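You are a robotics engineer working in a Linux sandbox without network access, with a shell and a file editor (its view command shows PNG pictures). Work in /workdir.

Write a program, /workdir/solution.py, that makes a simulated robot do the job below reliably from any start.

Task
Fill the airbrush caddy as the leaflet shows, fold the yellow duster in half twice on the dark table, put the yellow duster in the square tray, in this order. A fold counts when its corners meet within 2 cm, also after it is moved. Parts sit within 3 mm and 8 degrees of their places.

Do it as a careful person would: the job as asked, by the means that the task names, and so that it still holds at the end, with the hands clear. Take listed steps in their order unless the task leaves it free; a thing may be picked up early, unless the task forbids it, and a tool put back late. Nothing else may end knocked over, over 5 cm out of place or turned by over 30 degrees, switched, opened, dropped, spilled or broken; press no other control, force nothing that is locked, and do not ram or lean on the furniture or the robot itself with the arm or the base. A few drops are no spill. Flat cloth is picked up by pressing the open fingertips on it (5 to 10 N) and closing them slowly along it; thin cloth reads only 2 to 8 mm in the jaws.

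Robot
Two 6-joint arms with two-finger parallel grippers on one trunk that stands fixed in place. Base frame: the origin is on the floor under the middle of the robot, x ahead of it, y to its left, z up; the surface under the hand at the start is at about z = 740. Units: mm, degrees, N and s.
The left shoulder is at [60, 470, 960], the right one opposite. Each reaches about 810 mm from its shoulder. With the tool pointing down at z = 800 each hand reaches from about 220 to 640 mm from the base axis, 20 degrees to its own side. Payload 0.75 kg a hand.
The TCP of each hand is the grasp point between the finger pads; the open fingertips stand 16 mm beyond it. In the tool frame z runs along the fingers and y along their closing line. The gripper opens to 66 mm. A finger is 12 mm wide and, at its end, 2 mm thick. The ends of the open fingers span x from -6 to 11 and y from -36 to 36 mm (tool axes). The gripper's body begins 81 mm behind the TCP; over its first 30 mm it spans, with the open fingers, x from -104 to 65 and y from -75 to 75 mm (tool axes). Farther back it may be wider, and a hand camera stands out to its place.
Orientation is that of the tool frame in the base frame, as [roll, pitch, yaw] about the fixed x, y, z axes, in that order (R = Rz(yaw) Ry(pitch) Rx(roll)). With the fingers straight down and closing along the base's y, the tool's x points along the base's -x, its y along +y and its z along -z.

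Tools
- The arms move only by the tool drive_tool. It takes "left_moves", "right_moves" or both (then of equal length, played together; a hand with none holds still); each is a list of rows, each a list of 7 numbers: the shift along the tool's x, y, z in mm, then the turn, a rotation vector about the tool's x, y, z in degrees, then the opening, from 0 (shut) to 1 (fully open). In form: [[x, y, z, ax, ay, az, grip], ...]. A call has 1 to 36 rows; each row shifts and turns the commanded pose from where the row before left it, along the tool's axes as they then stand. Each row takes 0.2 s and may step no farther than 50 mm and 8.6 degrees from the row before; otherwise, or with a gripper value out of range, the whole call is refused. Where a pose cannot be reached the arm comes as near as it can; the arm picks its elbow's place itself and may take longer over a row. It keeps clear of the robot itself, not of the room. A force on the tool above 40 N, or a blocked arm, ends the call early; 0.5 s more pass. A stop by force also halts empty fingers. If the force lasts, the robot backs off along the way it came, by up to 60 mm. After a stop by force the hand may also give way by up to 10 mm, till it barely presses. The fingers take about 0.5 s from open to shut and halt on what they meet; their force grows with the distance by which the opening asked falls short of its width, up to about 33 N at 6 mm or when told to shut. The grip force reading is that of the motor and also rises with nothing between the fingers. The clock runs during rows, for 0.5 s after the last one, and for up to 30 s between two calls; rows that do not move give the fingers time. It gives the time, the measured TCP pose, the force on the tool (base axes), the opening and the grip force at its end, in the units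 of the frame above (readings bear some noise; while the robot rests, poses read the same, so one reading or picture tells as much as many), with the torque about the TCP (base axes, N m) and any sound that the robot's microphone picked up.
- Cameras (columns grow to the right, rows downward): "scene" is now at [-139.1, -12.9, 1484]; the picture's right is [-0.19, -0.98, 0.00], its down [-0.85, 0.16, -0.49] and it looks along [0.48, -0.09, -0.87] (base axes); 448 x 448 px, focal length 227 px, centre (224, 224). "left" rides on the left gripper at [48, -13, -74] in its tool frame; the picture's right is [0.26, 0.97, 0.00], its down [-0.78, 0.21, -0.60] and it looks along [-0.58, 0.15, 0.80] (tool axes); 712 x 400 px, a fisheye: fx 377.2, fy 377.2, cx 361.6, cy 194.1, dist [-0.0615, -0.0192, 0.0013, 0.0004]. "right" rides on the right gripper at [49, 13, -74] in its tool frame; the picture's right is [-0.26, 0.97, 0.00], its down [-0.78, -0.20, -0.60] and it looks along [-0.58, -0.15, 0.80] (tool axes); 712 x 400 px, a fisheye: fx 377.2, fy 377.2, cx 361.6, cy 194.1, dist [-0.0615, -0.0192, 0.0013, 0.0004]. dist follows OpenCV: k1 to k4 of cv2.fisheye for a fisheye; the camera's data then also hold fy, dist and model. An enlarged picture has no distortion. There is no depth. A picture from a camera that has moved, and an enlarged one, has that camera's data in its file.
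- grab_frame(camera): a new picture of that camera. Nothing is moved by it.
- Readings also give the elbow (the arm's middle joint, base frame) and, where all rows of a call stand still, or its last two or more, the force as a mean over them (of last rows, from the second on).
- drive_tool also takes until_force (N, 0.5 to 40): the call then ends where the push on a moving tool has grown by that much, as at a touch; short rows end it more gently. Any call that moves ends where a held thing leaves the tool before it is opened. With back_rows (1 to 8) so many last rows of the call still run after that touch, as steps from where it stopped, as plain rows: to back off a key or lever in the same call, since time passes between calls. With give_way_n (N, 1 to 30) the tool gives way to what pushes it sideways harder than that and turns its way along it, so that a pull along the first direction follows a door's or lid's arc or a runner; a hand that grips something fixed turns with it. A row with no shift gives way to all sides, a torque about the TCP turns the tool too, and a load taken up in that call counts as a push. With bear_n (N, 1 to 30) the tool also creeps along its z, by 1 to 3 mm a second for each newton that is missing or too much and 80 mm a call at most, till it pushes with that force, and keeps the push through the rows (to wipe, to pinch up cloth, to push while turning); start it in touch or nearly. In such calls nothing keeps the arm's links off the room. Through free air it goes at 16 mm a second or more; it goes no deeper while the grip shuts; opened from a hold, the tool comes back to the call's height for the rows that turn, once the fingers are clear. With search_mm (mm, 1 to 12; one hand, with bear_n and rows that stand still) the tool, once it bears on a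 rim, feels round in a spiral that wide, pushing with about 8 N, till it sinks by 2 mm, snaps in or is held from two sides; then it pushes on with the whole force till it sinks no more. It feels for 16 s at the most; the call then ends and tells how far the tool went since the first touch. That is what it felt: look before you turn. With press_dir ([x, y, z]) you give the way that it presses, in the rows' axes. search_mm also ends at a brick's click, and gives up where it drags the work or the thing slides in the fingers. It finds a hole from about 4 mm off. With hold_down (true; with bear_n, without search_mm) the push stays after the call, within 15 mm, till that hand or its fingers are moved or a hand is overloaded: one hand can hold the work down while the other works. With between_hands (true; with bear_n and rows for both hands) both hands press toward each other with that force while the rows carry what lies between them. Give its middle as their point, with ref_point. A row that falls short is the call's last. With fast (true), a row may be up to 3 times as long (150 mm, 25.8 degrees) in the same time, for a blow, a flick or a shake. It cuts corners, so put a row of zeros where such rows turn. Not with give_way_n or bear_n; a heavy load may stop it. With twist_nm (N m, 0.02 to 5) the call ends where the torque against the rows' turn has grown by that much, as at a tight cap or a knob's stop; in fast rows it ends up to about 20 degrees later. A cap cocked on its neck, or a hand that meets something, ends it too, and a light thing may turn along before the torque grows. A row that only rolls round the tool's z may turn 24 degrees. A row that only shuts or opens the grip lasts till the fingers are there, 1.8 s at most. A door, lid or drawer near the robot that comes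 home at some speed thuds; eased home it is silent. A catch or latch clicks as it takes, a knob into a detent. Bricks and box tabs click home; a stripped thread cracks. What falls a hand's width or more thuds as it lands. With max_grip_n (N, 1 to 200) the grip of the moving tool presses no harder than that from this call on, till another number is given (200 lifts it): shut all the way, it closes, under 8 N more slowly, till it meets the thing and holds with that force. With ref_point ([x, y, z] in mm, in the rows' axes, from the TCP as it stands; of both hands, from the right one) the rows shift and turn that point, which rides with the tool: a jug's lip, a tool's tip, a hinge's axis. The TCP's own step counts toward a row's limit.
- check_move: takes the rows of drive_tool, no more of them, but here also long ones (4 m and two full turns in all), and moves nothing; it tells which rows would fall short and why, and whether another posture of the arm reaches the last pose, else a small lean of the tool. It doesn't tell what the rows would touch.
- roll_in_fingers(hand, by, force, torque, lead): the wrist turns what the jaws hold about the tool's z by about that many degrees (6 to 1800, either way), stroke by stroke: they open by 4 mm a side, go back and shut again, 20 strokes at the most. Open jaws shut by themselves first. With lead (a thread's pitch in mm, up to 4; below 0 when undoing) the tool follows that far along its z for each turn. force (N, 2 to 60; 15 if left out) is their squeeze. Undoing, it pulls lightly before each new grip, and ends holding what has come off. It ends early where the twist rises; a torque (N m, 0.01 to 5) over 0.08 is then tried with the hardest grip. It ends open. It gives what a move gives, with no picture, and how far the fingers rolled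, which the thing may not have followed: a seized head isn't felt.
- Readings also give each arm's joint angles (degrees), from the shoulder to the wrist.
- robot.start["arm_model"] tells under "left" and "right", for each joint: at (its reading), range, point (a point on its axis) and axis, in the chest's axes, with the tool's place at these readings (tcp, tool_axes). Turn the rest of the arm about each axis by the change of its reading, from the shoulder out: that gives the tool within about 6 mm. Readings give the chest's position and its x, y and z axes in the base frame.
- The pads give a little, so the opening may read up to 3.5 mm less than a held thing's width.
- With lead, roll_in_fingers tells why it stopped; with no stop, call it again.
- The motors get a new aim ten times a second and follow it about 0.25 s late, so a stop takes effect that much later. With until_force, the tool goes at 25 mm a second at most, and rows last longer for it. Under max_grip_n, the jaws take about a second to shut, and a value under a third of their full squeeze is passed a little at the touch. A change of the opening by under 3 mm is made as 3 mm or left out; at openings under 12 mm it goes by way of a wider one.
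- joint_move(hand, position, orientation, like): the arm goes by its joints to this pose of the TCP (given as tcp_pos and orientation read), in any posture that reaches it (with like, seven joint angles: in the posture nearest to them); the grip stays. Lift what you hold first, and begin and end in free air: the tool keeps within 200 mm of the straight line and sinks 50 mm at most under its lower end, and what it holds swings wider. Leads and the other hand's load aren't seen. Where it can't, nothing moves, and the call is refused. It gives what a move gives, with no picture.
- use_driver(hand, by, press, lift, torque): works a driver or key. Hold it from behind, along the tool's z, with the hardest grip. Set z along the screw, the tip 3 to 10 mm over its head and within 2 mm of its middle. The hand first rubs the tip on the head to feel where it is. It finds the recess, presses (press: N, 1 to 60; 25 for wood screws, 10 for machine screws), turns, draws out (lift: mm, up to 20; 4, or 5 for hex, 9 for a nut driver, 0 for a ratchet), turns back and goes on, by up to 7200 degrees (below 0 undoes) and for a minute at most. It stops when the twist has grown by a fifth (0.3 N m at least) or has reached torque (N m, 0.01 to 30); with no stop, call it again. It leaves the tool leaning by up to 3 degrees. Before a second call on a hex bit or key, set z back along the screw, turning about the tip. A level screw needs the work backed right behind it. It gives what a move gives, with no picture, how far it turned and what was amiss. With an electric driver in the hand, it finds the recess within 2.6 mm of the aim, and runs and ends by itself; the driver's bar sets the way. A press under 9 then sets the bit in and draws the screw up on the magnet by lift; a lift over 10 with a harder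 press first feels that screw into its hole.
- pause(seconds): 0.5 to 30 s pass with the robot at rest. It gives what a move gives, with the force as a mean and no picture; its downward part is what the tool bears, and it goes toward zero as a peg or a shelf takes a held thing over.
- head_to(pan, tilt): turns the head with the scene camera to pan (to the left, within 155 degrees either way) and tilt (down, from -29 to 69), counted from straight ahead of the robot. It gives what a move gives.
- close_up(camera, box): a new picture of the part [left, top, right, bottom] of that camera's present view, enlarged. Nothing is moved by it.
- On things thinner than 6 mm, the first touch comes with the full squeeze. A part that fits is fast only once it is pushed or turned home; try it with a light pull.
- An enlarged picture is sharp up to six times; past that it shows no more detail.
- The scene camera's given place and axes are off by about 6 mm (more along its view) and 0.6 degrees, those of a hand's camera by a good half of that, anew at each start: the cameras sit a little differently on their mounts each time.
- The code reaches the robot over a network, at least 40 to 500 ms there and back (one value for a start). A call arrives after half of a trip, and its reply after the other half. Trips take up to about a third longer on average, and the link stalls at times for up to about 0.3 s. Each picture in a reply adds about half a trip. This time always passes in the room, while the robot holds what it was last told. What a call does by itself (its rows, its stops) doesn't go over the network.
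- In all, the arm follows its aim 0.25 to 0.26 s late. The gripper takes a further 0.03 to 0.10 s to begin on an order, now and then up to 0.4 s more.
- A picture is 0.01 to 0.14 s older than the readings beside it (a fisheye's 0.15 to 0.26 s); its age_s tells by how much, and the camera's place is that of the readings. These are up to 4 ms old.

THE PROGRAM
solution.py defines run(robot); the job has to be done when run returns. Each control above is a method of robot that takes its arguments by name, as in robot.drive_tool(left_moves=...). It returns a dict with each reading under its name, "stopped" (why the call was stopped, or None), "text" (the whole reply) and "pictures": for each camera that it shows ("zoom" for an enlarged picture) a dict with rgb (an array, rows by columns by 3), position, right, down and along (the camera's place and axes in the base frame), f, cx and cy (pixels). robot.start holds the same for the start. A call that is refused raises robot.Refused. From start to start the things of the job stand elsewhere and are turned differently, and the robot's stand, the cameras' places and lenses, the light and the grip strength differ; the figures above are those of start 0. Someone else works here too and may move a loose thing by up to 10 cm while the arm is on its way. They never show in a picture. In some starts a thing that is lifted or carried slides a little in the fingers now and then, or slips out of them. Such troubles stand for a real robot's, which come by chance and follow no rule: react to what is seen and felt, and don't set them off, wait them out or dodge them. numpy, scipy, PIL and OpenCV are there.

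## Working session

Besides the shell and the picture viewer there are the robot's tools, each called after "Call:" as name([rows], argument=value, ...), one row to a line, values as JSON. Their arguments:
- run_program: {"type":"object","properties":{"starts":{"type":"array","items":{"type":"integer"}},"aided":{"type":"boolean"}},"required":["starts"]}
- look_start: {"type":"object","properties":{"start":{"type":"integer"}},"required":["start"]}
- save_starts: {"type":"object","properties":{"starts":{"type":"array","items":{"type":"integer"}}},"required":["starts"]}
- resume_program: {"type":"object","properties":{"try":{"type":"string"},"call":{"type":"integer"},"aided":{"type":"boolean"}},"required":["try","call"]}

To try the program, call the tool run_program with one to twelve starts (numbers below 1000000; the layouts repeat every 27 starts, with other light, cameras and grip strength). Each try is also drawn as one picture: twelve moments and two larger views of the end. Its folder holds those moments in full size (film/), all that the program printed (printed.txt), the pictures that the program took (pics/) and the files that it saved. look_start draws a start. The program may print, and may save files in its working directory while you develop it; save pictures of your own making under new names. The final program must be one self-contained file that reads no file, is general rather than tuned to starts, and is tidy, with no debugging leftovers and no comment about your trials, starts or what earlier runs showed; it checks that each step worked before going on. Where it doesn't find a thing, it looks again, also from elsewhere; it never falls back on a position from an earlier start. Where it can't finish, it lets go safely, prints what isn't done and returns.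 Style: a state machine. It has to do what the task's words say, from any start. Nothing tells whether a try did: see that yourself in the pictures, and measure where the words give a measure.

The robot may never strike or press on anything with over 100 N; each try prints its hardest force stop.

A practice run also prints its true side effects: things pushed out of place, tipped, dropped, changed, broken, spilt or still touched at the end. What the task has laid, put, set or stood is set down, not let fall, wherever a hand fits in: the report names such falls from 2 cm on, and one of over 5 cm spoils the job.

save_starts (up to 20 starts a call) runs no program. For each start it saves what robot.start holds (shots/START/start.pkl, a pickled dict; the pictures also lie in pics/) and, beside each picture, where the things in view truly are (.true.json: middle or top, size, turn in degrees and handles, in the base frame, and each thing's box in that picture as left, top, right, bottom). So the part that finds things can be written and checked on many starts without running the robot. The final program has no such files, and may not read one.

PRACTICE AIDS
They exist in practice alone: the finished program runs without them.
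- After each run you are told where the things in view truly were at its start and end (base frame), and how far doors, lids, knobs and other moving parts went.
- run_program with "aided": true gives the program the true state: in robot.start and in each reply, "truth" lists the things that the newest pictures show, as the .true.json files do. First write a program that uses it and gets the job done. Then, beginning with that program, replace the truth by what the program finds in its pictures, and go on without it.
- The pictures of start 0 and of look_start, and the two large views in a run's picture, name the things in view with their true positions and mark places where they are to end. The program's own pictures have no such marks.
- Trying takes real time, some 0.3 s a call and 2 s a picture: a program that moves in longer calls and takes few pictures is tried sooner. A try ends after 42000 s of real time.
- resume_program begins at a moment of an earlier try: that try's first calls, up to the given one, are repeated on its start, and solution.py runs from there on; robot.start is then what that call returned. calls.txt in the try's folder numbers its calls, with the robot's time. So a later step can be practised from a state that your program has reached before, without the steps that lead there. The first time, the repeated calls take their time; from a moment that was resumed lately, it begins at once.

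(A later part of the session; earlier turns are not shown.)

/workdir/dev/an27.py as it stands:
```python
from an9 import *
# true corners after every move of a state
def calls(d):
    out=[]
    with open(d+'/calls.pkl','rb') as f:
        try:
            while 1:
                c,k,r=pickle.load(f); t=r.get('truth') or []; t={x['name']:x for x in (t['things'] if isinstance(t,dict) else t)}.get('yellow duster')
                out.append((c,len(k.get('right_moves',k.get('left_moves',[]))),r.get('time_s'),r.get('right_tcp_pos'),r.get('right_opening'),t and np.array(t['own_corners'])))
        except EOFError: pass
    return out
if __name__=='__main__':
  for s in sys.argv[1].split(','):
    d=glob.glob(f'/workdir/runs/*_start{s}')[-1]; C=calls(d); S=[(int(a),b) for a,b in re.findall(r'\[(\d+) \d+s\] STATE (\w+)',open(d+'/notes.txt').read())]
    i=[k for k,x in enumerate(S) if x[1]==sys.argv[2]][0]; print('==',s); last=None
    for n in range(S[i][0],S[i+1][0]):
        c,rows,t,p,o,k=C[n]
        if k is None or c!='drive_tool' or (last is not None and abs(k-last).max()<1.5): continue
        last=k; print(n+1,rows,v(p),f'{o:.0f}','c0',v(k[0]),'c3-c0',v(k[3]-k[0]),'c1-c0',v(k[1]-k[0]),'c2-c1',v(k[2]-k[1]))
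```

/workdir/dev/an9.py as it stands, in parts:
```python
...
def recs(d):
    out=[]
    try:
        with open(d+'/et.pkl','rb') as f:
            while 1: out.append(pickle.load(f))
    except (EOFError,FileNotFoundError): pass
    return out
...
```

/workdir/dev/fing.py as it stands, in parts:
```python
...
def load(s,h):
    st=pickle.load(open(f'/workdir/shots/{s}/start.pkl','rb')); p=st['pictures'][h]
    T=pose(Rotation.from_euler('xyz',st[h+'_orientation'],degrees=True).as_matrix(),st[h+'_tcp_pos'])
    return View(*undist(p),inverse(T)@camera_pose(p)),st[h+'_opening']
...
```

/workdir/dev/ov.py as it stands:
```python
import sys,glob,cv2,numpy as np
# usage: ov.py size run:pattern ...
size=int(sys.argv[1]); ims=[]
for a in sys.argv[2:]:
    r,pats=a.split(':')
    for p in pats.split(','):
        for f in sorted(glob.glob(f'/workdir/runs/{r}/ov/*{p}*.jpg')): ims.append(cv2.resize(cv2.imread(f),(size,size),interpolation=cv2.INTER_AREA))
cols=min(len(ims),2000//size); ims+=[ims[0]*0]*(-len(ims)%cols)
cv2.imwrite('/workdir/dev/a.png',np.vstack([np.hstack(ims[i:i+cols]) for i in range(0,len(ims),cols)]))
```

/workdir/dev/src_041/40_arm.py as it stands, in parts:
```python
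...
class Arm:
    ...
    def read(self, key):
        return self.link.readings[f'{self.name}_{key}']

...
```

```bash
cd /workdir/dev; ls ../runs/042_start6509/ov | head -40; python ov.py 400 042_start6509:bunched "042_start6509:put" 042_start6628:bunched "042_start6628:put" 042_start6684:bunched 042_start6684:put; python an27.py 6509,6628 fold_again | cut -c1-120 | grep -v xxx | awk 'NR<=12 || /==/ || (NR>28 && NR<42)'
```

```text
009_001.jpg
009_001.pkl
011_002.jpg
012_003.jpg
014_004.jpg
017_005.jpg
019_006.jpg
022_007.jpg
029_008.jpg
029_009.jpg
031_010.jpg
031_011.jpg
038_012.jpg
040_013.jpg
040_014.jpg
040_015.jpg
040_016.jpg
040_017.jpg
040_018.jpg
040_019.jpg
040_020.jpg
040_021.jpg
040_022.jpg
040_023.jpg
040_024.jpg
040_025.jpg
040_026.jpg
040_027.jpg
040_028.jpg
040_029.jpg
040_030.jpg
040_031.jpg
040_032.jpg
043_033.jpg
044_034.jpg
046_035.jpg
048_036.jpg
050_037.jpg
052_038.jpg
055_039.jpg
== 6509
147 32 (333,-98,792) 66 c0 (579,-163,741) c3-c0 (-11,9,2) c1-c0 (-260,7,0) c2-c1 (3,13,2)
152 17 (352,-91,757) 8 c0 (581,-163,741) c3-c0 (-9,9,2) c1-c0 (-258,20,0) c2-c1 (3,10,0)
153 7 (350,-94,773) 8 c0 (581,-163,741) c3-c0 (-9,9,2) c1-c0 (-256,19,0) c2-c1 (1,11,7)
155 5 (347,-93,762) 8 c0 (581,-163,741) c3-c0 (-9,9,2) c1-c0 (-258,16,0) c2-c1 (1,12,0)
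156 4 (336,-93,766) 44 c0 (581,-163,741) c3-c0 (-9,9,2) c1-c0 (-258,10,0) c2-c1 (-1,9,0)
165 17 (368,-90,756) 3 c0 (578,-163,741) c3-c0 (-9,9,2) c1-c0 (-236,20,0) c2-c1 (-12,22,0)
166 7 (368,-90,775) 3 c0 (578,-163,741) c3-c0 (-10,10,2) c1-c0 (-237,30,0) c2-c1 (-7,8,11)
167 17 (409,-90,819) 3 c0 (578,-163,741) c3-c0 (-10,11,2) c1-c0 (-200,27,47) c2-c1 (0,0,15)
169 29 (258,-88,1033) 3 c0 (243,-119,783) c3-c0 (9,6,26) c1-c0 (-3,-25,216) c2-c1 (1,0,13)
170 26 (311,-90,854) 3 c0 (273,-112,607) c3-c0 (9,1,27) c1-c0 (14,-30,215) c2-c1 (6,-3,12)
171 26 (524,-89,853) 3 c0 (352,-138,741) c3-c0 (28,-1,0) c1-c0 (148,0,77) c2-c1 (5,-3,12)
== 6628
151 4 (344,-93,764) 44 c0 (586,-150,741) c3-c0 (-8,7,3) c1-c0 (-259,4,0) c2-c1 (0,7,0)
159 17 (374,-90,756) 3 c0 (587,-150,741) c3-c0 (-8,7,3) c1-c0 (-251,25,0) c2-c1 (-5,4,0)
160 7 (373,-90,775) 3 c0 (588,-149,741) c3-c0 (-8,7,3) c1-c0 (-252,32,2) c2-c1 (-4,-3,8)
161 16 (410,-91,817) 3 c0 (588,-149,741) c3-c0 (-9,7,4) c1-c0 (-219,32,50) c2-c1 (-3,-5,14)
163 29 (267,-92,1037) 3 c0 (270,-130,785) c3-c0 (4,2,23) c1-c0 (-37,1,224) c2-c1 (-3,-2,13)
164 28 (336,-88,858) 3 c0 (300,-125,616) c3-c0 (-1,-11,22) c1-c0 (4,-3,215) c2-c1 (-4,0,13)
165 27 (529,-90,851) 3 c0 (357,-136,741) c3-c0 (25,-5,1) c1-c0 (144,8,78) c2-c1 (-8,2,12)
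166 9 (480,-87,871) 3 c0 (357,-136,741) c3-c0 (25,-5,1) c1-c0 (95,9,99) c2-c1 (-8,2,14)
168 14 (474,-102,849) 3 c0 (353,-132,741) c3-c0 (24,-7,1) c1-c0 (81,0,77) c2-c1 (-5,1,16)
170 11 (450,-97,832) 3 c0 (353,-132,741) c3-c0 (24,-7,1) c1-c0 (56,6,60) c2-c1 (-4,0,14)
171 13 (425,-91,808) 3 c0 (353,-132,741) c3-c0 (24,-7,1) c1-c0 (32,12,35) c2-c1 (-5,-1,15)
172 9 (412,-90,784) 3 c0 (353,-132,741) c3-c0 (24,-7,1) c1-c0 (20,14,8) c2-c1 (-6,-2,15)
173 3 (410,-91,781) 3 c0 (353,-132,741) c3-c0 (24,-7,1) c1-c0 (19,14,4) c2-c1 (-6,-3,16)
```

View /workdir/dev/a.png

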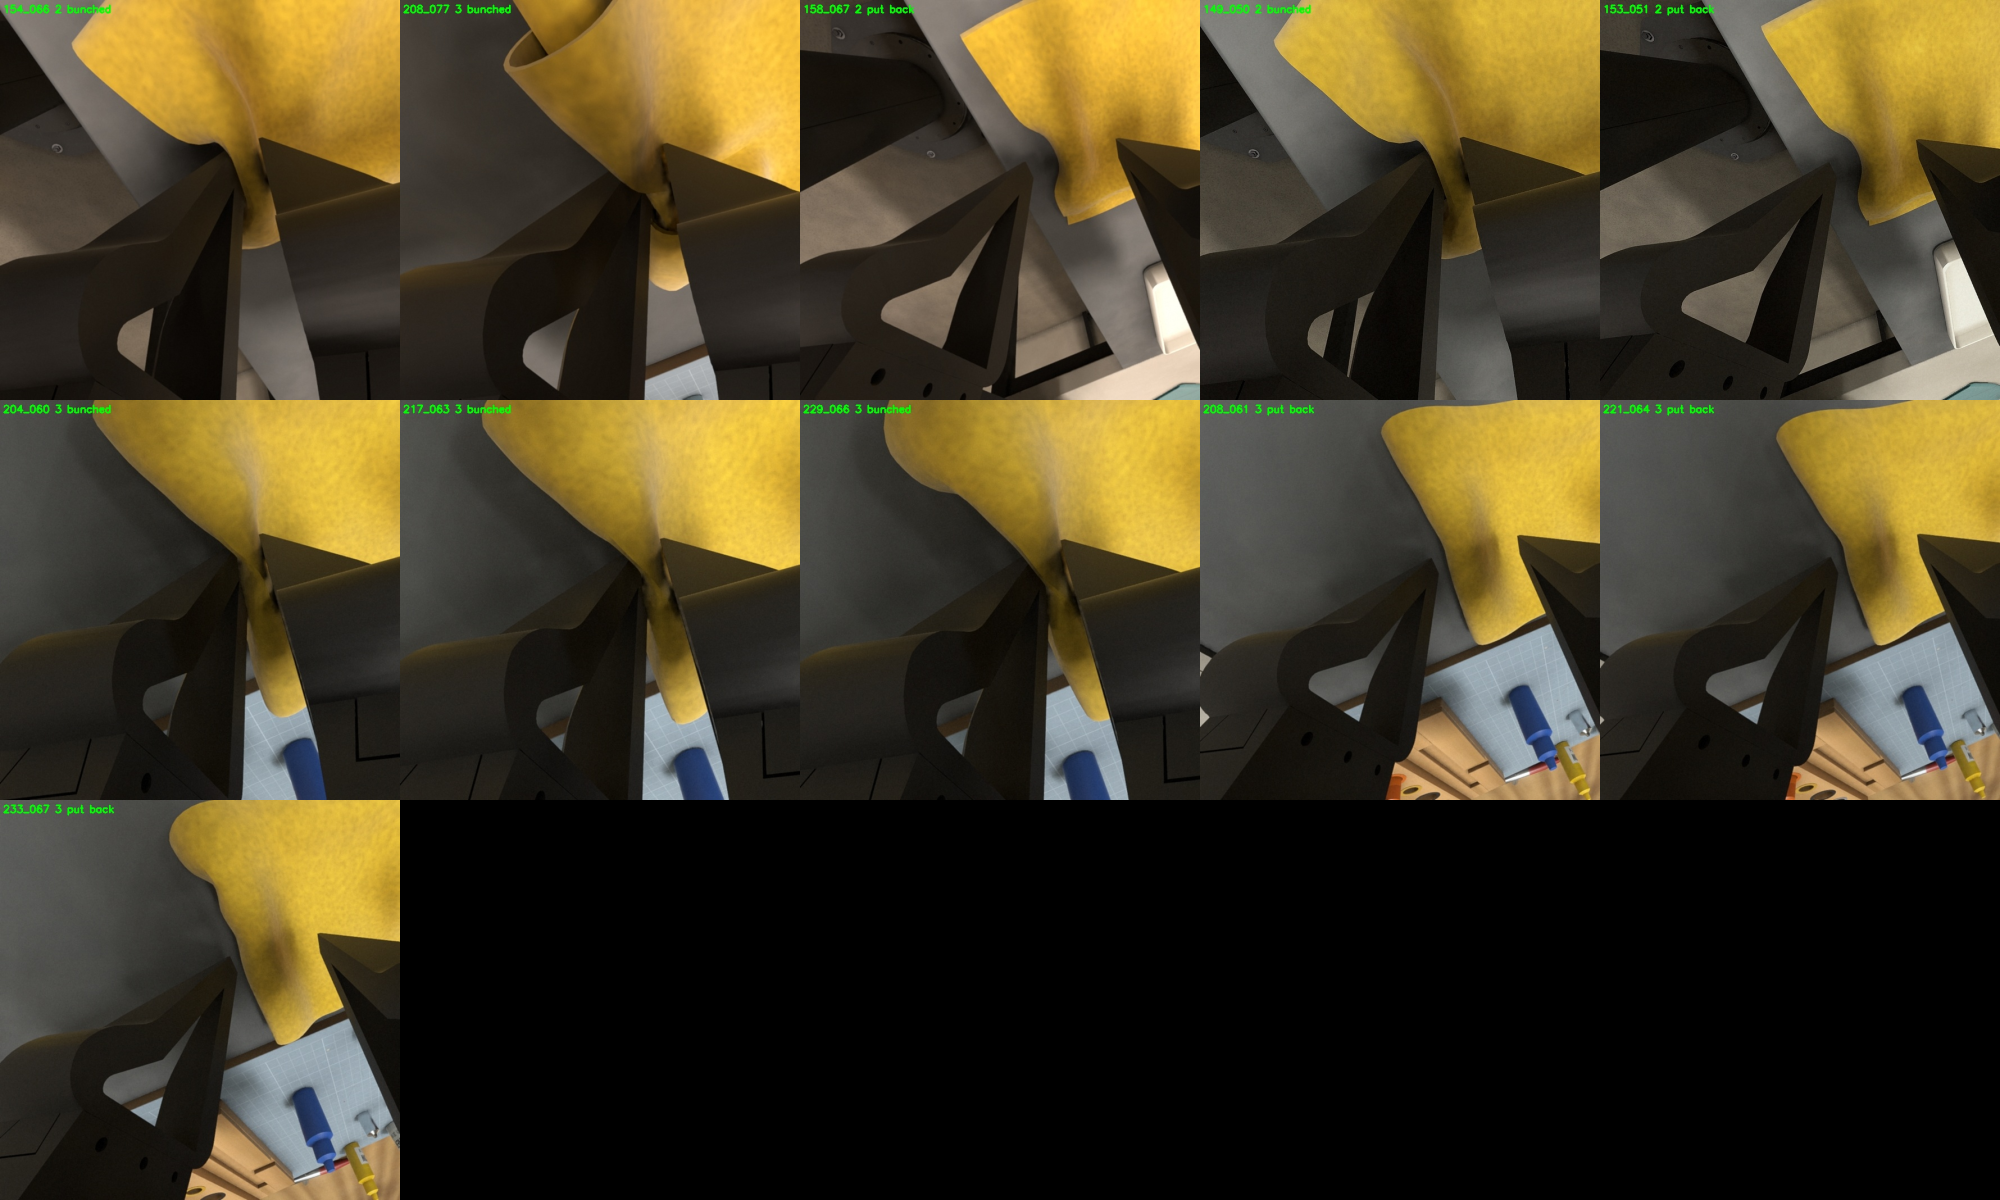

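```bash
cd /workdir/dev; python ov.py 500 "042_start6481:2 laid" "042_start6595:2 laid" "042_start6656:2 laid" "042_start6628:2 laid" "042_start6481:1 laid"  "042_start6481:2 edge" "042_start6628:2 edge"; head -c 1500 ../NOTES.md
```

```text
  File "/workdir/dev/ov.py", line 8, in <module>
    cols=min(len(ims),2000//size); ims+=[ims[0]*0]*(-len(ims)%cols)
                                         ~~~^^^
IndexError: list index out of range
```

View /workdir/dev/a.png

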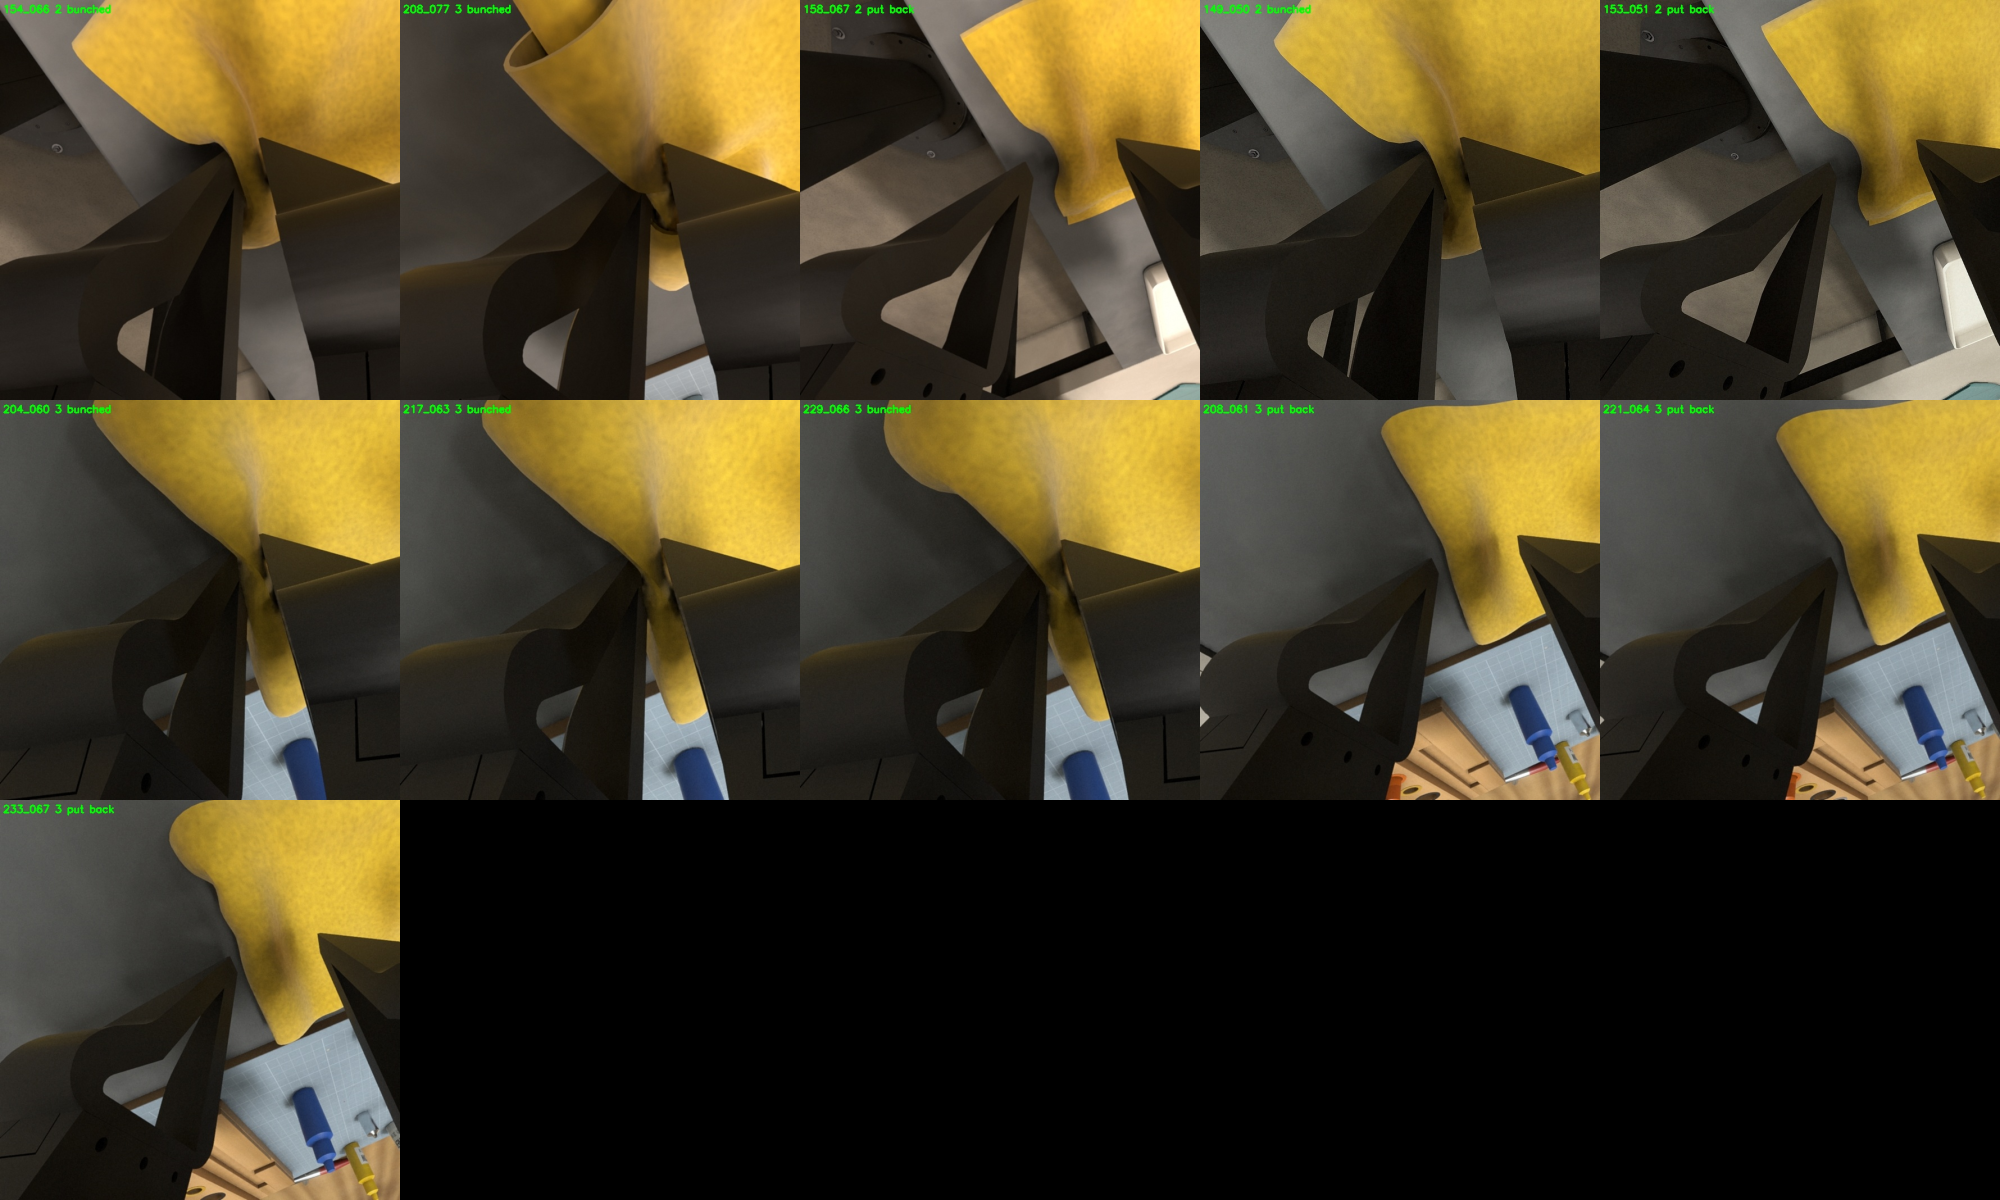

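```bash
cd /workdir/dev; cat ov.py; ls ../runs/042_start6481/ov | grep -v "^[0-9_]*\.[jp]"
```

```text
import sys,glob,cv2,numpy as np
# usage: ov.py size run:pattern ...
size=int(sys.argv[1]); ims=[]
for a in sys.argv[2:]:
    r,pats=a.split(':')
    for p in pats.split(','):
        for f in sorted(glob.glob(f'/workdir/runs/{r}/ov/*{p}*.jpg')): ims.append(cv2.resize(cv2.imread(f),(size,size),interpolation=cv2.INTER_AREA))
cols=min(len(ims),2000//size); ims+=[ims[0]*0]*(-len(ims)%cols)
cv2.imwrite('/workdir/dev/a.png',np.vstack([np.hstack(ims[i:i+cols]) for i in range(0,len(ims),cols)]))
158_066_c_flat.jpg
165_069_c_1_edge.jpg
166_070_c_1_edge.jpg
175_071_c_1_corner.jpg
175_072_c_1_corner.jpg
177_073_c_1_corner.jpg
178_074_c_1_corner.jpg
186_075_c_1_laid.jpg
187_076_c_1_laid.jpg
200_078_c_half.jpg
202_079_c_2_edge.jpg
210_080_c_2_under.jpg
215_081_c_2_corner.jpg
215_082_c_2_corner.jpg
217_083_c_2_corner.jpg
223_084_c_2_laid.jpg
241_086_c_quarter.jpg
243_087_c_3_edge.jpg
266_088_c_stowed.jpg
```

```bash
cd /workdir/dev; python ov.py 500 042_start6481:2_laid 042_start6595:2_laid 042_start6656:2_laid 042_start6628:2_laid 042_start6481:1_laid  042_start6481:2_edge 042_start6628:2_edge 042_start6509:2_edge 042_start6656:2_edge
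```

```text
(no output)
```

View /workdir/dev/a.png

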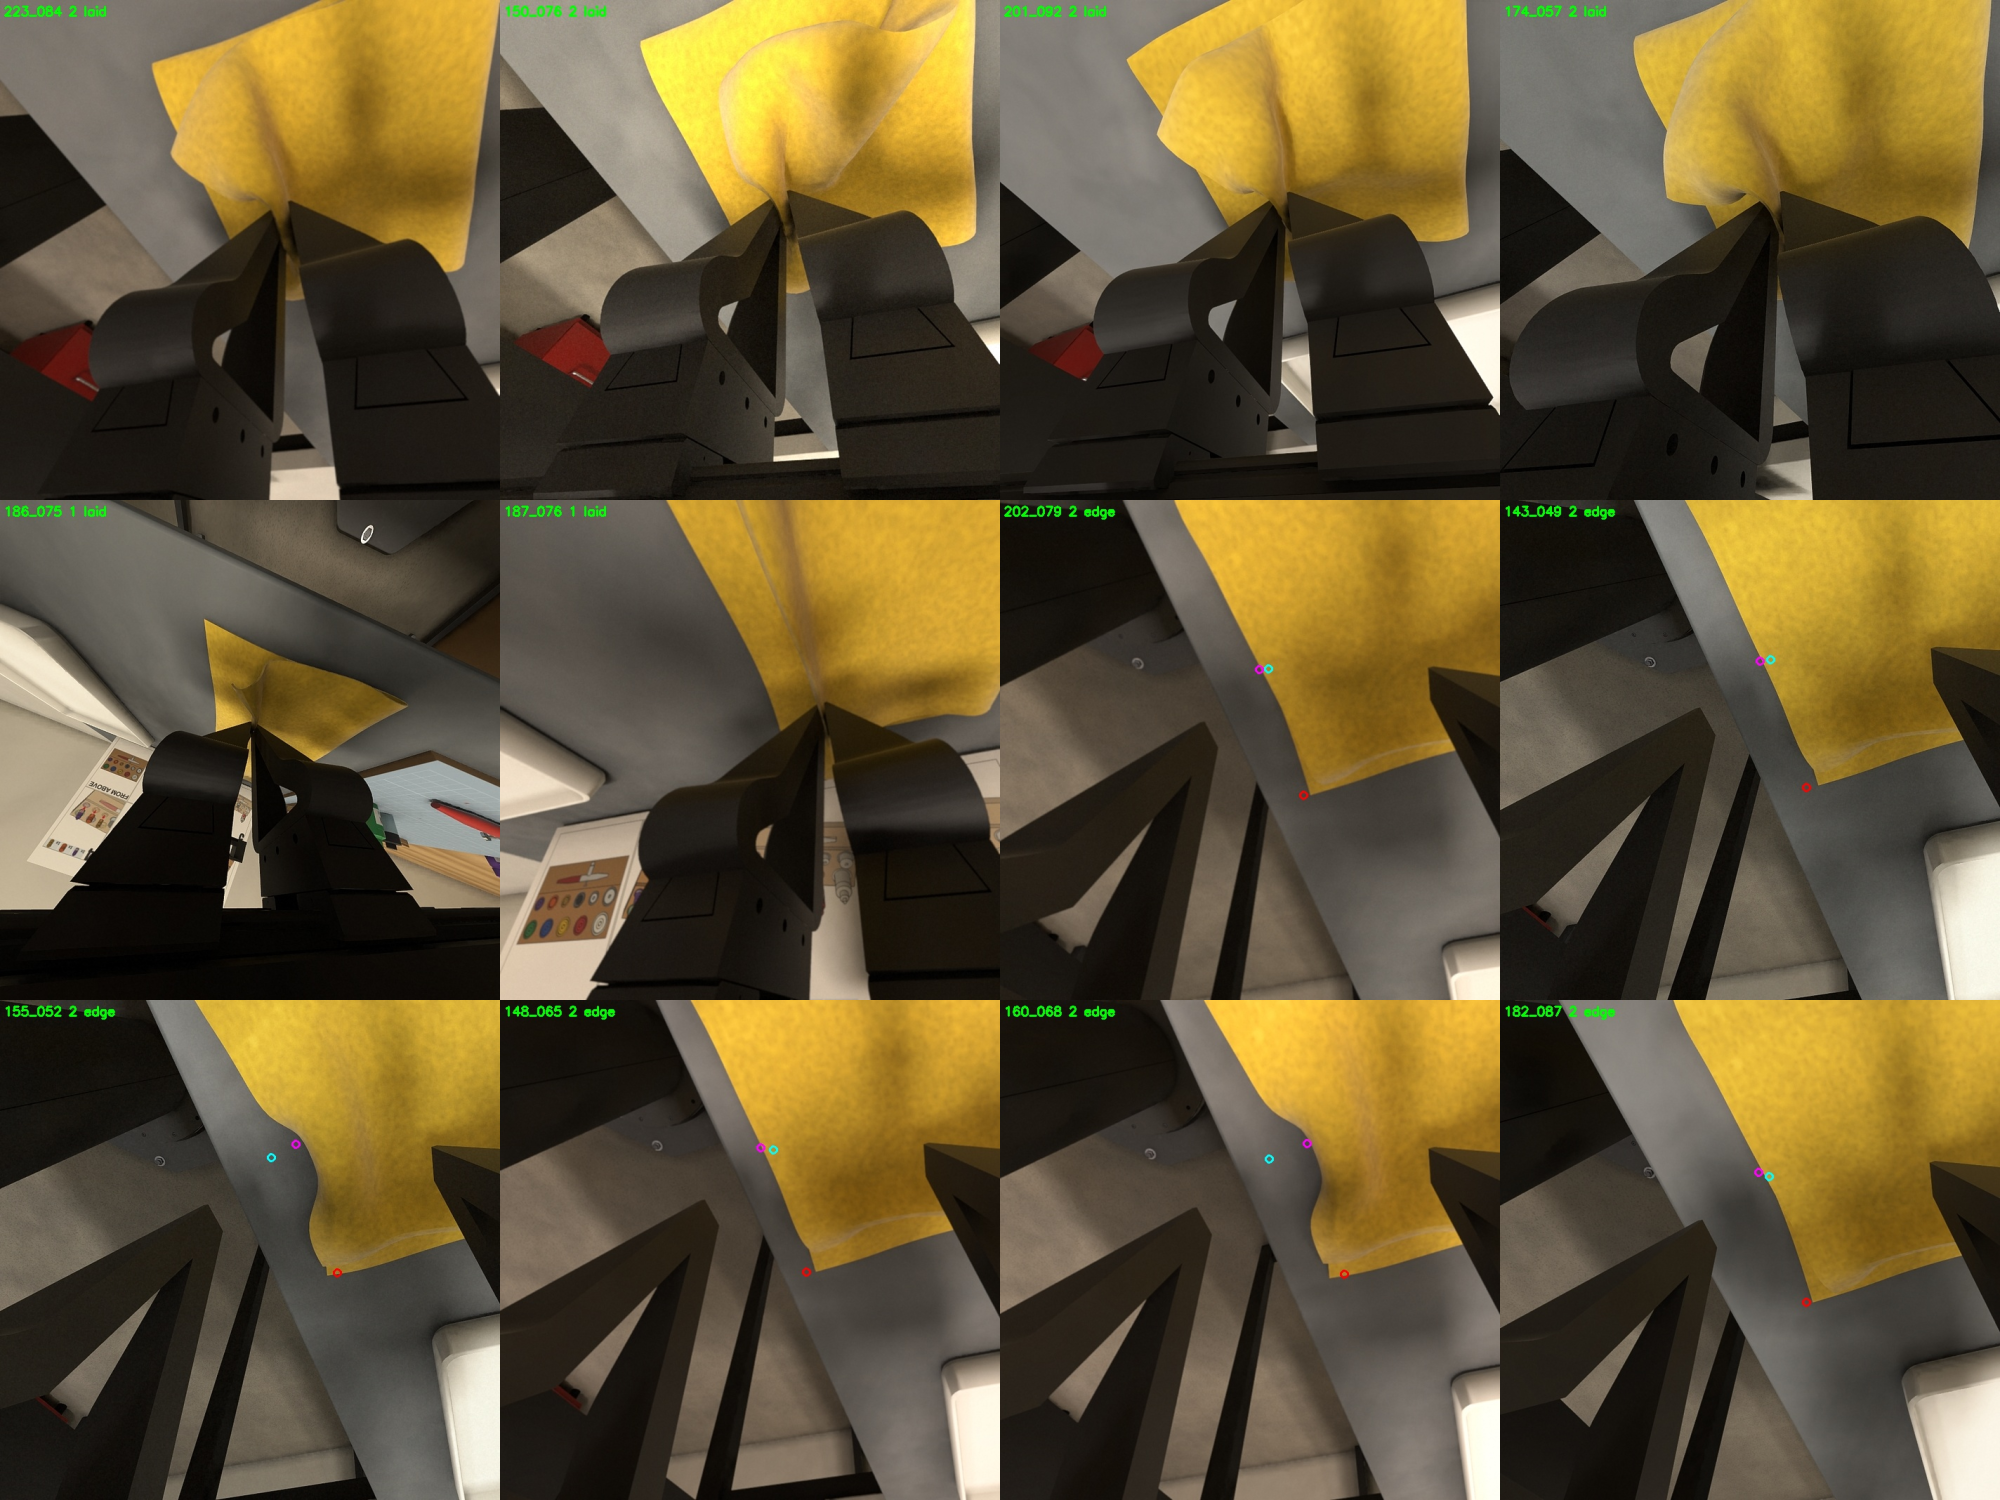

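```bash
cd /workdir/dev; cat > an30.py <<'EOF'
from an9 import *
import os
rows=[]
for d in sorted(glob.glob('/workdir/runs/0[34]*_start*')):
    if not os.path.exists(d+'/calls.pkl') or not os.path.exists(d+'/notes.txt'): continue
    txt=open(d+'/notes.txt').read(); S=[(int(a),b) for a,b in re.findall(r'\[(\d+) \d+s\] STATE (\w+)',txt)]
    C=[]
    with open(d+'/calls.pkl','rb') as f:
        try:
            while 1: C.append(pickle.load(f))
        except EOFError: pass
    R=recs(d); P=R[0].get('P',{}) if R else {}
    for (a,st),(b,_) in zip(S,S[1:]+[(len(C),'')]):
        if st!=sys.argv[1]: continue
        k=0
        for n in range(a,min(b,len(C)-2)):
            c,kw,r=C[n]; m=kw.get('right_moves')
            if c=='drive_tool' and m and len(m)>6 and m[0][6]>0.35 and m[-1][6]==0 and not r.get('stopped'):
                nxt=[x[2].get('right_opening') for x in C[n+1:n+6] if x[0]=='drive_tool'][:3]
                print(d[-13:],k,'open',round(C[n-1][2].get('right_opening',0)),'rows',len(m),'j',r['right_opening'],*nxt,{x:(P[x][int(sys.argv[2])] if isinstance(P[x],tuple) and len(P[x])>4 else P[x]) for x in P if x in('rise','force','push','steep','lean2','gap','grip','inset2')})
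                k+=1
EOF
python an30.py fold_again 2 > f2.txt; wc -l f2.txt; grep -v "^04[12]" f2.txt | cut -c1-130 | tail -110
```

```text
163 f2.txt
030_start2735 0 open 44 rows 16 j 3.1 2.5 2.5 {'force': 3, 'gap': 5, 'rise': (3.5, 6), 'push': 0}
030_start2766 0 open 44 rows 16 j 7.0 1.9 1.9 {'force': 3, 'gap': 5, 'rise': (3.5, 6), 'push': 0}
030_start2766 0 open 44 rows 16 j 6.4 2.6 2.6 {'force': 3, 'gap': 5, 'rise': (3.5, 6), 'push': 0}
030_start2766 0 open 44 rows 16 j 2.6 2.2 2.2 {'force': 3, 'gap': 5, 'rise': (3.5, 6), 'push': 0}
030_start2766 0 open 44 rows 16 j 3.8 2.6 2.6 {'force': 3, 'gap': 5, 'rise': (3.5, 6), 'push': 0}
030_start2766 0 open 44 rows 16 j 2.6 2.6 2.6 {'force': 3, 'gap': 5, 'rise': (3.5, 6), 'push': 0}
030_start2797 0 open 44 rows 16 j 2.7 2.3 2.3 {'force': 3, 'gap': 5, 'rise': (3.5, 6), 'push': 0}
030_start2797 0 open 44 rows 16 j 2.7 2.5 2.5 {'force': 3, 'gap': 5, 'rise': (3.5, 6), 'push': 0}
030_start2797 0 open 43 rows 16 j 2.3 2.3 2.3 {'force': 3, 'gap': 5, 'rise': (3.5, 6), 'push': 0}
030_start2797 0 open 44 rows 16 j 2.3 2.3 2.3 {'force': 3, 'gap': 5, 'rise': (3.5, 6), 'push': 0}
030_start2797 0 open 44 rows 16 j 2.7 2.7 2.7 {'force': 3, 'gap': 5, 'rise': (3.5, 6), 'push': 0}
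030_start2818 0 open 44 rows 16 j 6.7 1.9 1.9 {'force': 3, 'gap': 5, 'rise': (3.5, 6), 'push': 22}
030_start2818 0 open 44 rows 16 j 3.0 2.2 2.2 {'force': 3, 'gap': 5, 'rise': (3.5, 6), 'push': 22}
030_start2854 0 open 44 rows 16 j 1.8 1.8 1.5 {'force': 3, 'gap': 5, 'rise': (3.5, 6), 'push': 22}
030_start2854 0 open 44 rows 16 j 4.8 1.8 1.8 {'force': 3, 'gap': 5, 'rise': (3.5, 6), 'push': 22}
030_start2854 0 open 44 rows 16 j 2.0 1.8 1.8 {'force': 3, 'gap': 5, 'rise': (3.5, 6), 'push': 22}
030_start2854 0 open 44 rows 16 j 2.4 2.0 1.8 {'force': 3, 'gap': 5, 'rise': (3.5, 6), 'push': 22}
030_start2854 0 open 43 rows 16 j 4.2 1.8 1.8 {'force': 3, 'gap': 5, 'rise': (3.5, 6), 'push': 22}
030_start2887 0 open 44 rows 16 j 2.5 2.2 2.2 {'force': 3, 'gap': 5, 'rise': (3.5, 6), 'push': 0}
030_start2887 0 open 44 rows 16 j 8.3 7.4 7.7 {'force': 3, 'gap': 5, 'rise': (3.5, 6), 'push': 0}
030_start2907 0 open 44 rows 16 j 2.0 1.6 1.6 {'force': 3, 'gap': 5, 'rise': (3.5, 6), 'push': 0}
030_start2907 0 open 44 rows 16 j 2.4 2.0 2.0 {'force': 3, 'gap': 5, 'rise': (3.5, 6), 'push': 0}
030_start2907 0 open 44 rows 16 j 2.8 1.6 1.6 {'force': 3, 'gap': 5, 'rise': (3.5, 6), 'push': 0}
031_start4071 0 open 43 rows 16 j 4.8 2.0 1.8 1.8 {'force': 3, 'gap': 5, 'rise': (3.5, 6), 'push': 22}
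031_start4071 1 open 44 rows 16 j 3.5 2.0 1.8 2.0 {'force': 3, 'gap': 5, 'rise': (3.5, 6), 'push': 22}
031_start4103 0 open 44 rows 16 j 2.8 2.8 2.8 2.8 {'force': 3, 'gap': 5, 'rise': (3.5, 6), 'push': 22}
031_start4103 1 open 44 rows 16 j 2.8 2.8 2.5 2.5 {'force': 3, 'gap': 5, 'rise': (3.5, 6), 'push': 22}
031_start4103 2 open 44 rows 16 j 5.9 2.2 2.2 2.2 {'force': 3, 'gap': 5, 'rise': (3.5, 6), 'push': 22}
031_start4103 3 open 56 rows 19 j 3.9 0.0 0.0 43.7 {'force': 3, 'gap': 5, 'rise': (3.5, 6), 'push': 22}
031_start4103 4 open 56 rows 19 j 0.0 0.0 0.0 44.0 {'force': 3, 'gap': 5, 'rise': (3.5, 6), 'push': 22}
031_start4103 5 open 44 rows 16 j 0.0 0.0 0.0 43.7 {'force': 3, 'gap': 5, 'rise': (3.5, 6), 'push': 22}
031_start4103 6 open 44 rows 16 j 0.0 0.0 0.0 44.2 {'force': 3, 'gap': 5, 'rise': (3.5, 6), 'push': 22}
031_start4109 0 open 4 rows 13 j 2.2 2.2 2.2 2.2 {'force': 3, 'gap': 5, 'rise': (3.5, 6), 'push': 0}
031_start4109 1 open 56 rows 19 j 1.9 1.9 1.9 1.9 {'force': 3, 'gap': 5, 'rise': (3.5, 6), 'push': 0}
031_start4143 0 open 0 rows 11 j 6.3 4.6 4.4 4.4 {'force': 3, 'gap': 5, 'rise': (3.5, 6), 'push': 0}
031_start4143 1 open 44 rows 16 j 8.4 8.0 3.1 3.1 {'force': 3, 'gap': 5, 'rise': (3.5, 6), 'push': 0}
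031_start4143 2 open 44 rows 16 j 4.2 3.6 3.6 3.6 {'force': 3, 'gap': 5, 'rise': (3.5, 6), 'push': 0}
031_start4143 3 open 43 rows 16 j 3.4 2.9 2.9 2.9 {'force': 3, 'gap': 5, 'rise': (3.5, 6), 'push': 0}
031_start4143 4 open 56 rows 19 j 2.9 2.9 2.7 2.7 {'force': 3, 'gap': 5, 'rise': (3.5, 6), 'push': 0}
031_start4165 0 open 56 rows 19 j 4.1 3.3 3.3 3.3 {'force': 3, 'gap': 5, 'rise': (3.5, 6), 'push': 22}
031_start4210 0 open 0 rows 11 j 5.1 1.8 1.8 1.8 {'force': 3, 'gap': 5, 'rise': (3.5, 6), 'push': 22}
031_start4210 1 open 55 rows 19 j 7.5 1.8 1.8 1.8 {'force': 3, 'gap': 5, 'rise': (3.5, 6), 'push': 22}
031_start4210 2 open 55 rows 19 j 8.6 3.3 3.3 3.3 {'force': 3, 'gap': 5, 'rise': (3.5, 6), 'push': 22}
031_start4230 0 open 44 rows 16 j 6.3 2.1 2.1 2.1 {'force': 3, 'gap': 5, 'rise': (3.5, 6), 'push': 0}
031_start4247 0 open 0 rows 11 j 6.1 3.0 3.0 3.0 {'force': 3, 'gap': 5, 'rise': (3.5, 6), 'push': 0}
031_start4312 0 open 7 rows 13 j 6.6 6.2 2.3 2.3 {'force': 3, 'gap': 5, 'rise': (3.5, 6), 'push': 22}
031_start4331 0 open 3 rows 11 j 3.1 2.8 2.8 2.8 {'force': 3, 'gap': 5, 'rise': (3.5, 6), 'push': 0}
031_start4357 0 open 44 rows 16 j 3.0 3.0 3.0 3.0 {'force': 3, 'gap': 5, 'rise': (3.5, 6), 'push': 0}
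031_start4357 1 open 44 rows 16 j 3.5 3.2 3.2 3.2 {'force': 3, 'gap': 5, 'rise': (3.5, 6), 'push': 0}
036_start4557 0 open 44 rows 16 j 3.4 3.1 2.9 2.9 {'force': 4, 'gap': 5, 'rise': (2, 2)}
036_start4574 0 open 44 rows 16 j 7.6 5.6 5.6 5.6 {'force': 4, 'gap': 5, 'rise': (2, 2)}
036_start4616 0 open 44 rows 16 j 3.6 3.6 3.6 3.6 {'force': 4, 'gap': 5, 'rise': (2, 2)}
036_start4622 0 open 43 rows 16 j 4.2 4.0 4.0 4.0 {'force': 4, 'gap': 5, 'rise': (2, 2)}
036_start4651 0 open 44 rows 16 j 3.6 3.3 3.3 3.3 {'force': 4, 'gap': 5, 'rise': (2, 2)}
036_start4679 0 open 43 rows 16 j 3.2 3.0 3.0 3.0 {'force': 4, 'gap': 5, 'rise': (2, 2)}
036_start4710 0 open 38 rows 14 j 3.2 3.2 3.2 3.2 {'force': 4, 'gap': 5, 'rise': (2, 2)}
036_start4741 0 open 38 rows 14 j 2.8 2.8 2.5 2.5 {'force': 4, 'gap': 5, 'rise': (2, 2)}
036_start4762 0 open 38 rows 14 j 3.2 3.1 3.1 3.1 {'force': 4, 'gap': 5, 'rise': (2, 2)}
036_start4798 0 open 37 rows 14 j 3.7 2.6 2.6 2.6 {'force': 4, 'gap': 5, 'rise': (2, 2)}
036_start4831 0 open 38 rows 14 j 10.2 2.7 2.7 2.7 {'force': 4, 'gap': 5, 'rise': (2, 2)}
036_start4851 0 open 37 rows 14 j 2.9 2.6 2.6 2.6 {'force': 4, 'gap': 5, 'rise': (2, 2)}
037_start4881 0 open 44 rows 16 j 3.8 3.6 3.4 3.4 {'force': 4, 'gap': 5, 'rise': (2, 2), 'push': 0}
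037_start4913 0 open 44 rows 16 j 2.5 2.4 2.4 2.4 {'force': 4, 'gap': 5, 'rise': (1.2, 1.0), 'push': 0}
037_start4932 0 open 44 rows 16 j 7.4 4.8 4.8 4.8 {'force': 4, 'gap': 5, 'rise': (2, 1), 'push': 3}
037_start4967 0 open 52 rows 18 j 2.9 2.8 2.8 2.8 {'force': 4, 'gap': 5, 'rise': (2, 2), 'push': 0}
037_start4986 0 open 52 rows 18 j 3.0 2.9 2.9 2.9 {'force': 4, 'gap': 5, 'rise': (1.2, 1.0), 'push': 0}
037_start5016 0 open 52 rows 18 j 3.1 3.1 3.1 3.1 {'force': 4, 'gap': 5, 'rise': (2, 1), 'push': 3}
037_start5040 0 open 44 rows 16 j 5.7 3.4 3.4 3.4 {'force': 4, 'gap': 5, 'rise': (2, 2), 'push': 0}
037_start5070 0 open 44 rows 16 j 4.2 2.4 2.4 2.4 {'force': 4, 'gap': 5, 'rise': (1.2, 1.0), 'push': 0}
037_start5102 0 open 44 rows 16 j 3.4 3.1 3.1 3.1 {'force': 4, 'gap': 5, 'rise': (2, 1), 'push': 3}
037_start5124 0 open 52 rows 18 j 3.1 2.8 2.8 2.8 {'force': 4, 'gap': 5, 'rise': (2, 2), 'push': 0}
037_start5156 0 open 52 rows 18 j 2.9 2.9 2.9 2.9 {'force': 4, 'gap': 5, 'rise': (1.2, 1.0), 'push': 0}
037_start5175 0 open 52 rows 18 j 3.8 3.4 3.4 3.4 {'force': 4, 'gap': 5, 'rise': (2, 1), 'push': 3}
038_start5205 0 open 46 rows 16 j 2.9 2.9 2.9 2.9 {'force': 4, 'gap': 5, 'rise': (1.6, 1), 'push': 2, 'inset2': 56}
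038_start5237 0 open 52 rows 18 j 3.0 3.0 2.8 2.8 {'force': 4, 'gap': 5, 'rise': (1.6, 1), 'push': 2, 'inset2': 56}
038_start5256 0 open 55 rows 19 j 3.4 3.4 3.4 3.4 {'force': 4, 'gap': 5, 'rise': (1.6, 1), 'push': 2, 'inset2': 56}
038_start5291 0 open 46 rows 16 j 3.8 3.3 3.3 3.3 {'force': 4, 'gap': 5, 'rise': (1.6, 1), 'push': 2, 'inset2': 56}
038_start5310 0 open 52 rows 18 j 7.3 7.0 4.5 4.5 {'force': 4, 'gap': 5, 'rise': (1.6, 1), 'push': 2, 'inset2': 56}
038_start5340 0 open 56 rows 19 j 2.9 2.9 2.9 2.9 {'force': 4, 'gap': 5, 'rise': (1.6, 1), 'push': 2, 'inset2': 56}
038_start5364 0 open 46 rows 16 j 3.8 3.8 3.6 3.6 {'force': 4, 'gap': 5, 'rise': (1.6, 1), 'push': 2, 'inset2': 49}
038_start5394 0 open 52 rows 18 j 4.6 3.8 3.8 3.8 {'force': 4, 'gap': 5, 'rise': (1.6, 1), 'push': 2, 'inset2': 49}
038_start5426 0 open 56 rows 19 j 5.0 4.6 4.6 4.6 {'force': 4, 'gap': 5, 'rise': (1.6, 1), 'push': 2, 'inset2': 49}
038_start5448 0 open 46 rows 16 j 3.5 3.5 3.5 3.2 {'force': 4, 'gap': 5, 'rise': (1.6, 1), 'push': 2, 'inset2': 49}
038_start5480 0 open 52 rows 18 j 3.7 3.1 3.1 3.1 {'force': 4, 'gap': 5, 'rise': (1.6, 1), 'push': 2, 'inset2': 49}
038_start5499 0 open 56 rows 19 j 7.0 3.2 3.2 3.2 {'force': 4, 'gap': 5, 'rise': (1.6, 1), 'push': 2, 'inset2': 49}
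039_start5529 0 open 46 rows 16 j 3.5 3.5 3.5 3.5 {'force': 4, 'gap': 5, 'rise': (1.6, 1), 'push': 2, 'inset2': 55}
039_start5561 0 open 46 rows 16 j 3.1 3.1 3.1 3.1 {'force': 4, 'gap': 5, 'rise': (1.6, 1), 'push': 2, 'inset2': 55}
039_start5562 0 open 46 rows 16 j 3.3 3.3 3.3 3.3 {'force': 4, 'gap': 5, 'rise': (1.6, 1), 'push': 2, 'inset2': 55}
039_start5596 0 open 50 rows 18 j 6.8 3.2 3.2 3.2 {'force': 4, 'gap': 5, 'rise': (1.6, 1), 'push': 2, 'inset2': 55}
039_start5635 0 open 50 rows 18 j 3.2 2.9 2.9 2.9 {'force': 4, 'gap': 5, 'rise': (1.6, 1), 'push': 2, 'inset2': 55}
039_start5655 0 open 50 rows 18 j 3.1 3.1 3.1 3.1 {'force': 4, 'gap': 5, 'rise': (1.6, 1), 'push': 2, 'inset2': 55}
039_start5695 0 open 46 rows 16 j 3.1 3.1 3.1 3.1 {'force': 4, 'gap': 5, 'rise': (1.6, 1), 'push': 2, 'inset2': 59}
039_start5702 0 open 46 rows 16 j 3.0 2.6 2.6 2.6 {'force': 4, 'gap': 5, 'rise': (1.6, 1), 'push': 2, 'inset2': 59}
039_start5742 0 open 46 rows 16 j 3.8 3.4 3.4 3.4 {'force': 4, 'gap': 5, 'rise': (1.6, 1), 'push': 2, 'inset2': 59}
039_start5772 0 open 50 rows 18 j 3.4 3.2 3.1 3.1 {'force': 4, 'gap': 5, 'rise': (1.6, 1), 'push': 2, 'inset2': 59}
039_start5804 0 open 50 rows 18 j 3.5 3.1 3.1 3.1 {'force': 4, 'gap': 5, 'rise': (1.6, 1), 'push': 2, 'inset2': 59}
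039_start5823 0 open 50 rows 18 j 3.1 2.7 2.7 2.7 {'force': 4, 'gap': 5, 'rise': (1.6, 1), 'push': 2, 'inset2': 59}
040_start5853 0 open 48 rows 17 j 3.0 3.0 3.0 3.0 {'force': 4, 'gap': 5, 'rise': (1.6, 1), 'push': 2, 'inset2': 56}
040_start5885 0 open 48 rows 17 j 3.0 3.0 3.0 3.0 {'force': 4, 'gap': 5, 'rise': (1.6, 1), 'push': 2, 'inset2': 56}
040_start5904 0 open 48 rows 17 j 3.1 2.9 2.9 2.9 {'force': 4, 'gap': 5, 'rise': (1.6, 1), 'push': 2, 'inset2': 56}
040_start5917 0 open 48 rows 17 j 3.5 3.2 3.2 3.2 {'force': 4, 'gap': 5, 'rise': (1.6, 1), 'push': 2, 'inset2': 56}
040_start5949 0 open 48 rows 17 j 2.9 2.9 2.8 2.8 {'force': 4, 'gap': 5, 'rise': (1.6, 1), 'push': 2, 'inset2': 56}
040_start5978 0 open 48 rows 17 j 2.9 2.9 2.9 2.9 {'force': 4, 'gap': 5, 'rise': (1.6, 1), 'push': 2, 'inset2': 56}
040_start6010 0 open 48 rows 17 j 8.1 7.9 7.7 7.7 {'force': 4, 'gap': 5, 'rise': (1.6, 1), 'push': 2, 'inset2': 56}
040_start6010 1 open 48 rows 17 j 3.0 2.9 2.9 2.9 {'force': 4, 'gap': 5, 'rise': (1.6, 1), 'push': 2, 'inset2': 56}
040_start6040 0 open 47 rows 17 j 3.1 3.1 3.1 3.1 {'force': 4, 'gap': 5, 'rise': (1.6, 1), 'push': 2, 'inset2': 56}
040_start6068 0 open 48 rows 17 j 2.9 2.9 2.9 2.9 {'force': 4, 'gap': 5, 'rise': (1.6, 1), 'push': 2, 'inset2': 56}
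040_start6099 0 open 48 rows 17 j 4.7 2.9 2.9 2.9 {'force': 4, 'gap': 5, 'rise': (1.6, 1), 'push': 2, 'inset2': 56}
040_start6105 0 open 48 rows 17 j 3.2 2.9 2.9 2.9 {'force': 4, 'gap': 5, 'rise': (1.6, 1), 'push': 2, 'inset2': 56}
040_start6135 0 open 48 rows 17 j 3.1 3.1 2.9 2.9 {'force': 4, 'gap': 5, 'rise': (1.6, 1), 'push': 2, 'inset2': 56}
```

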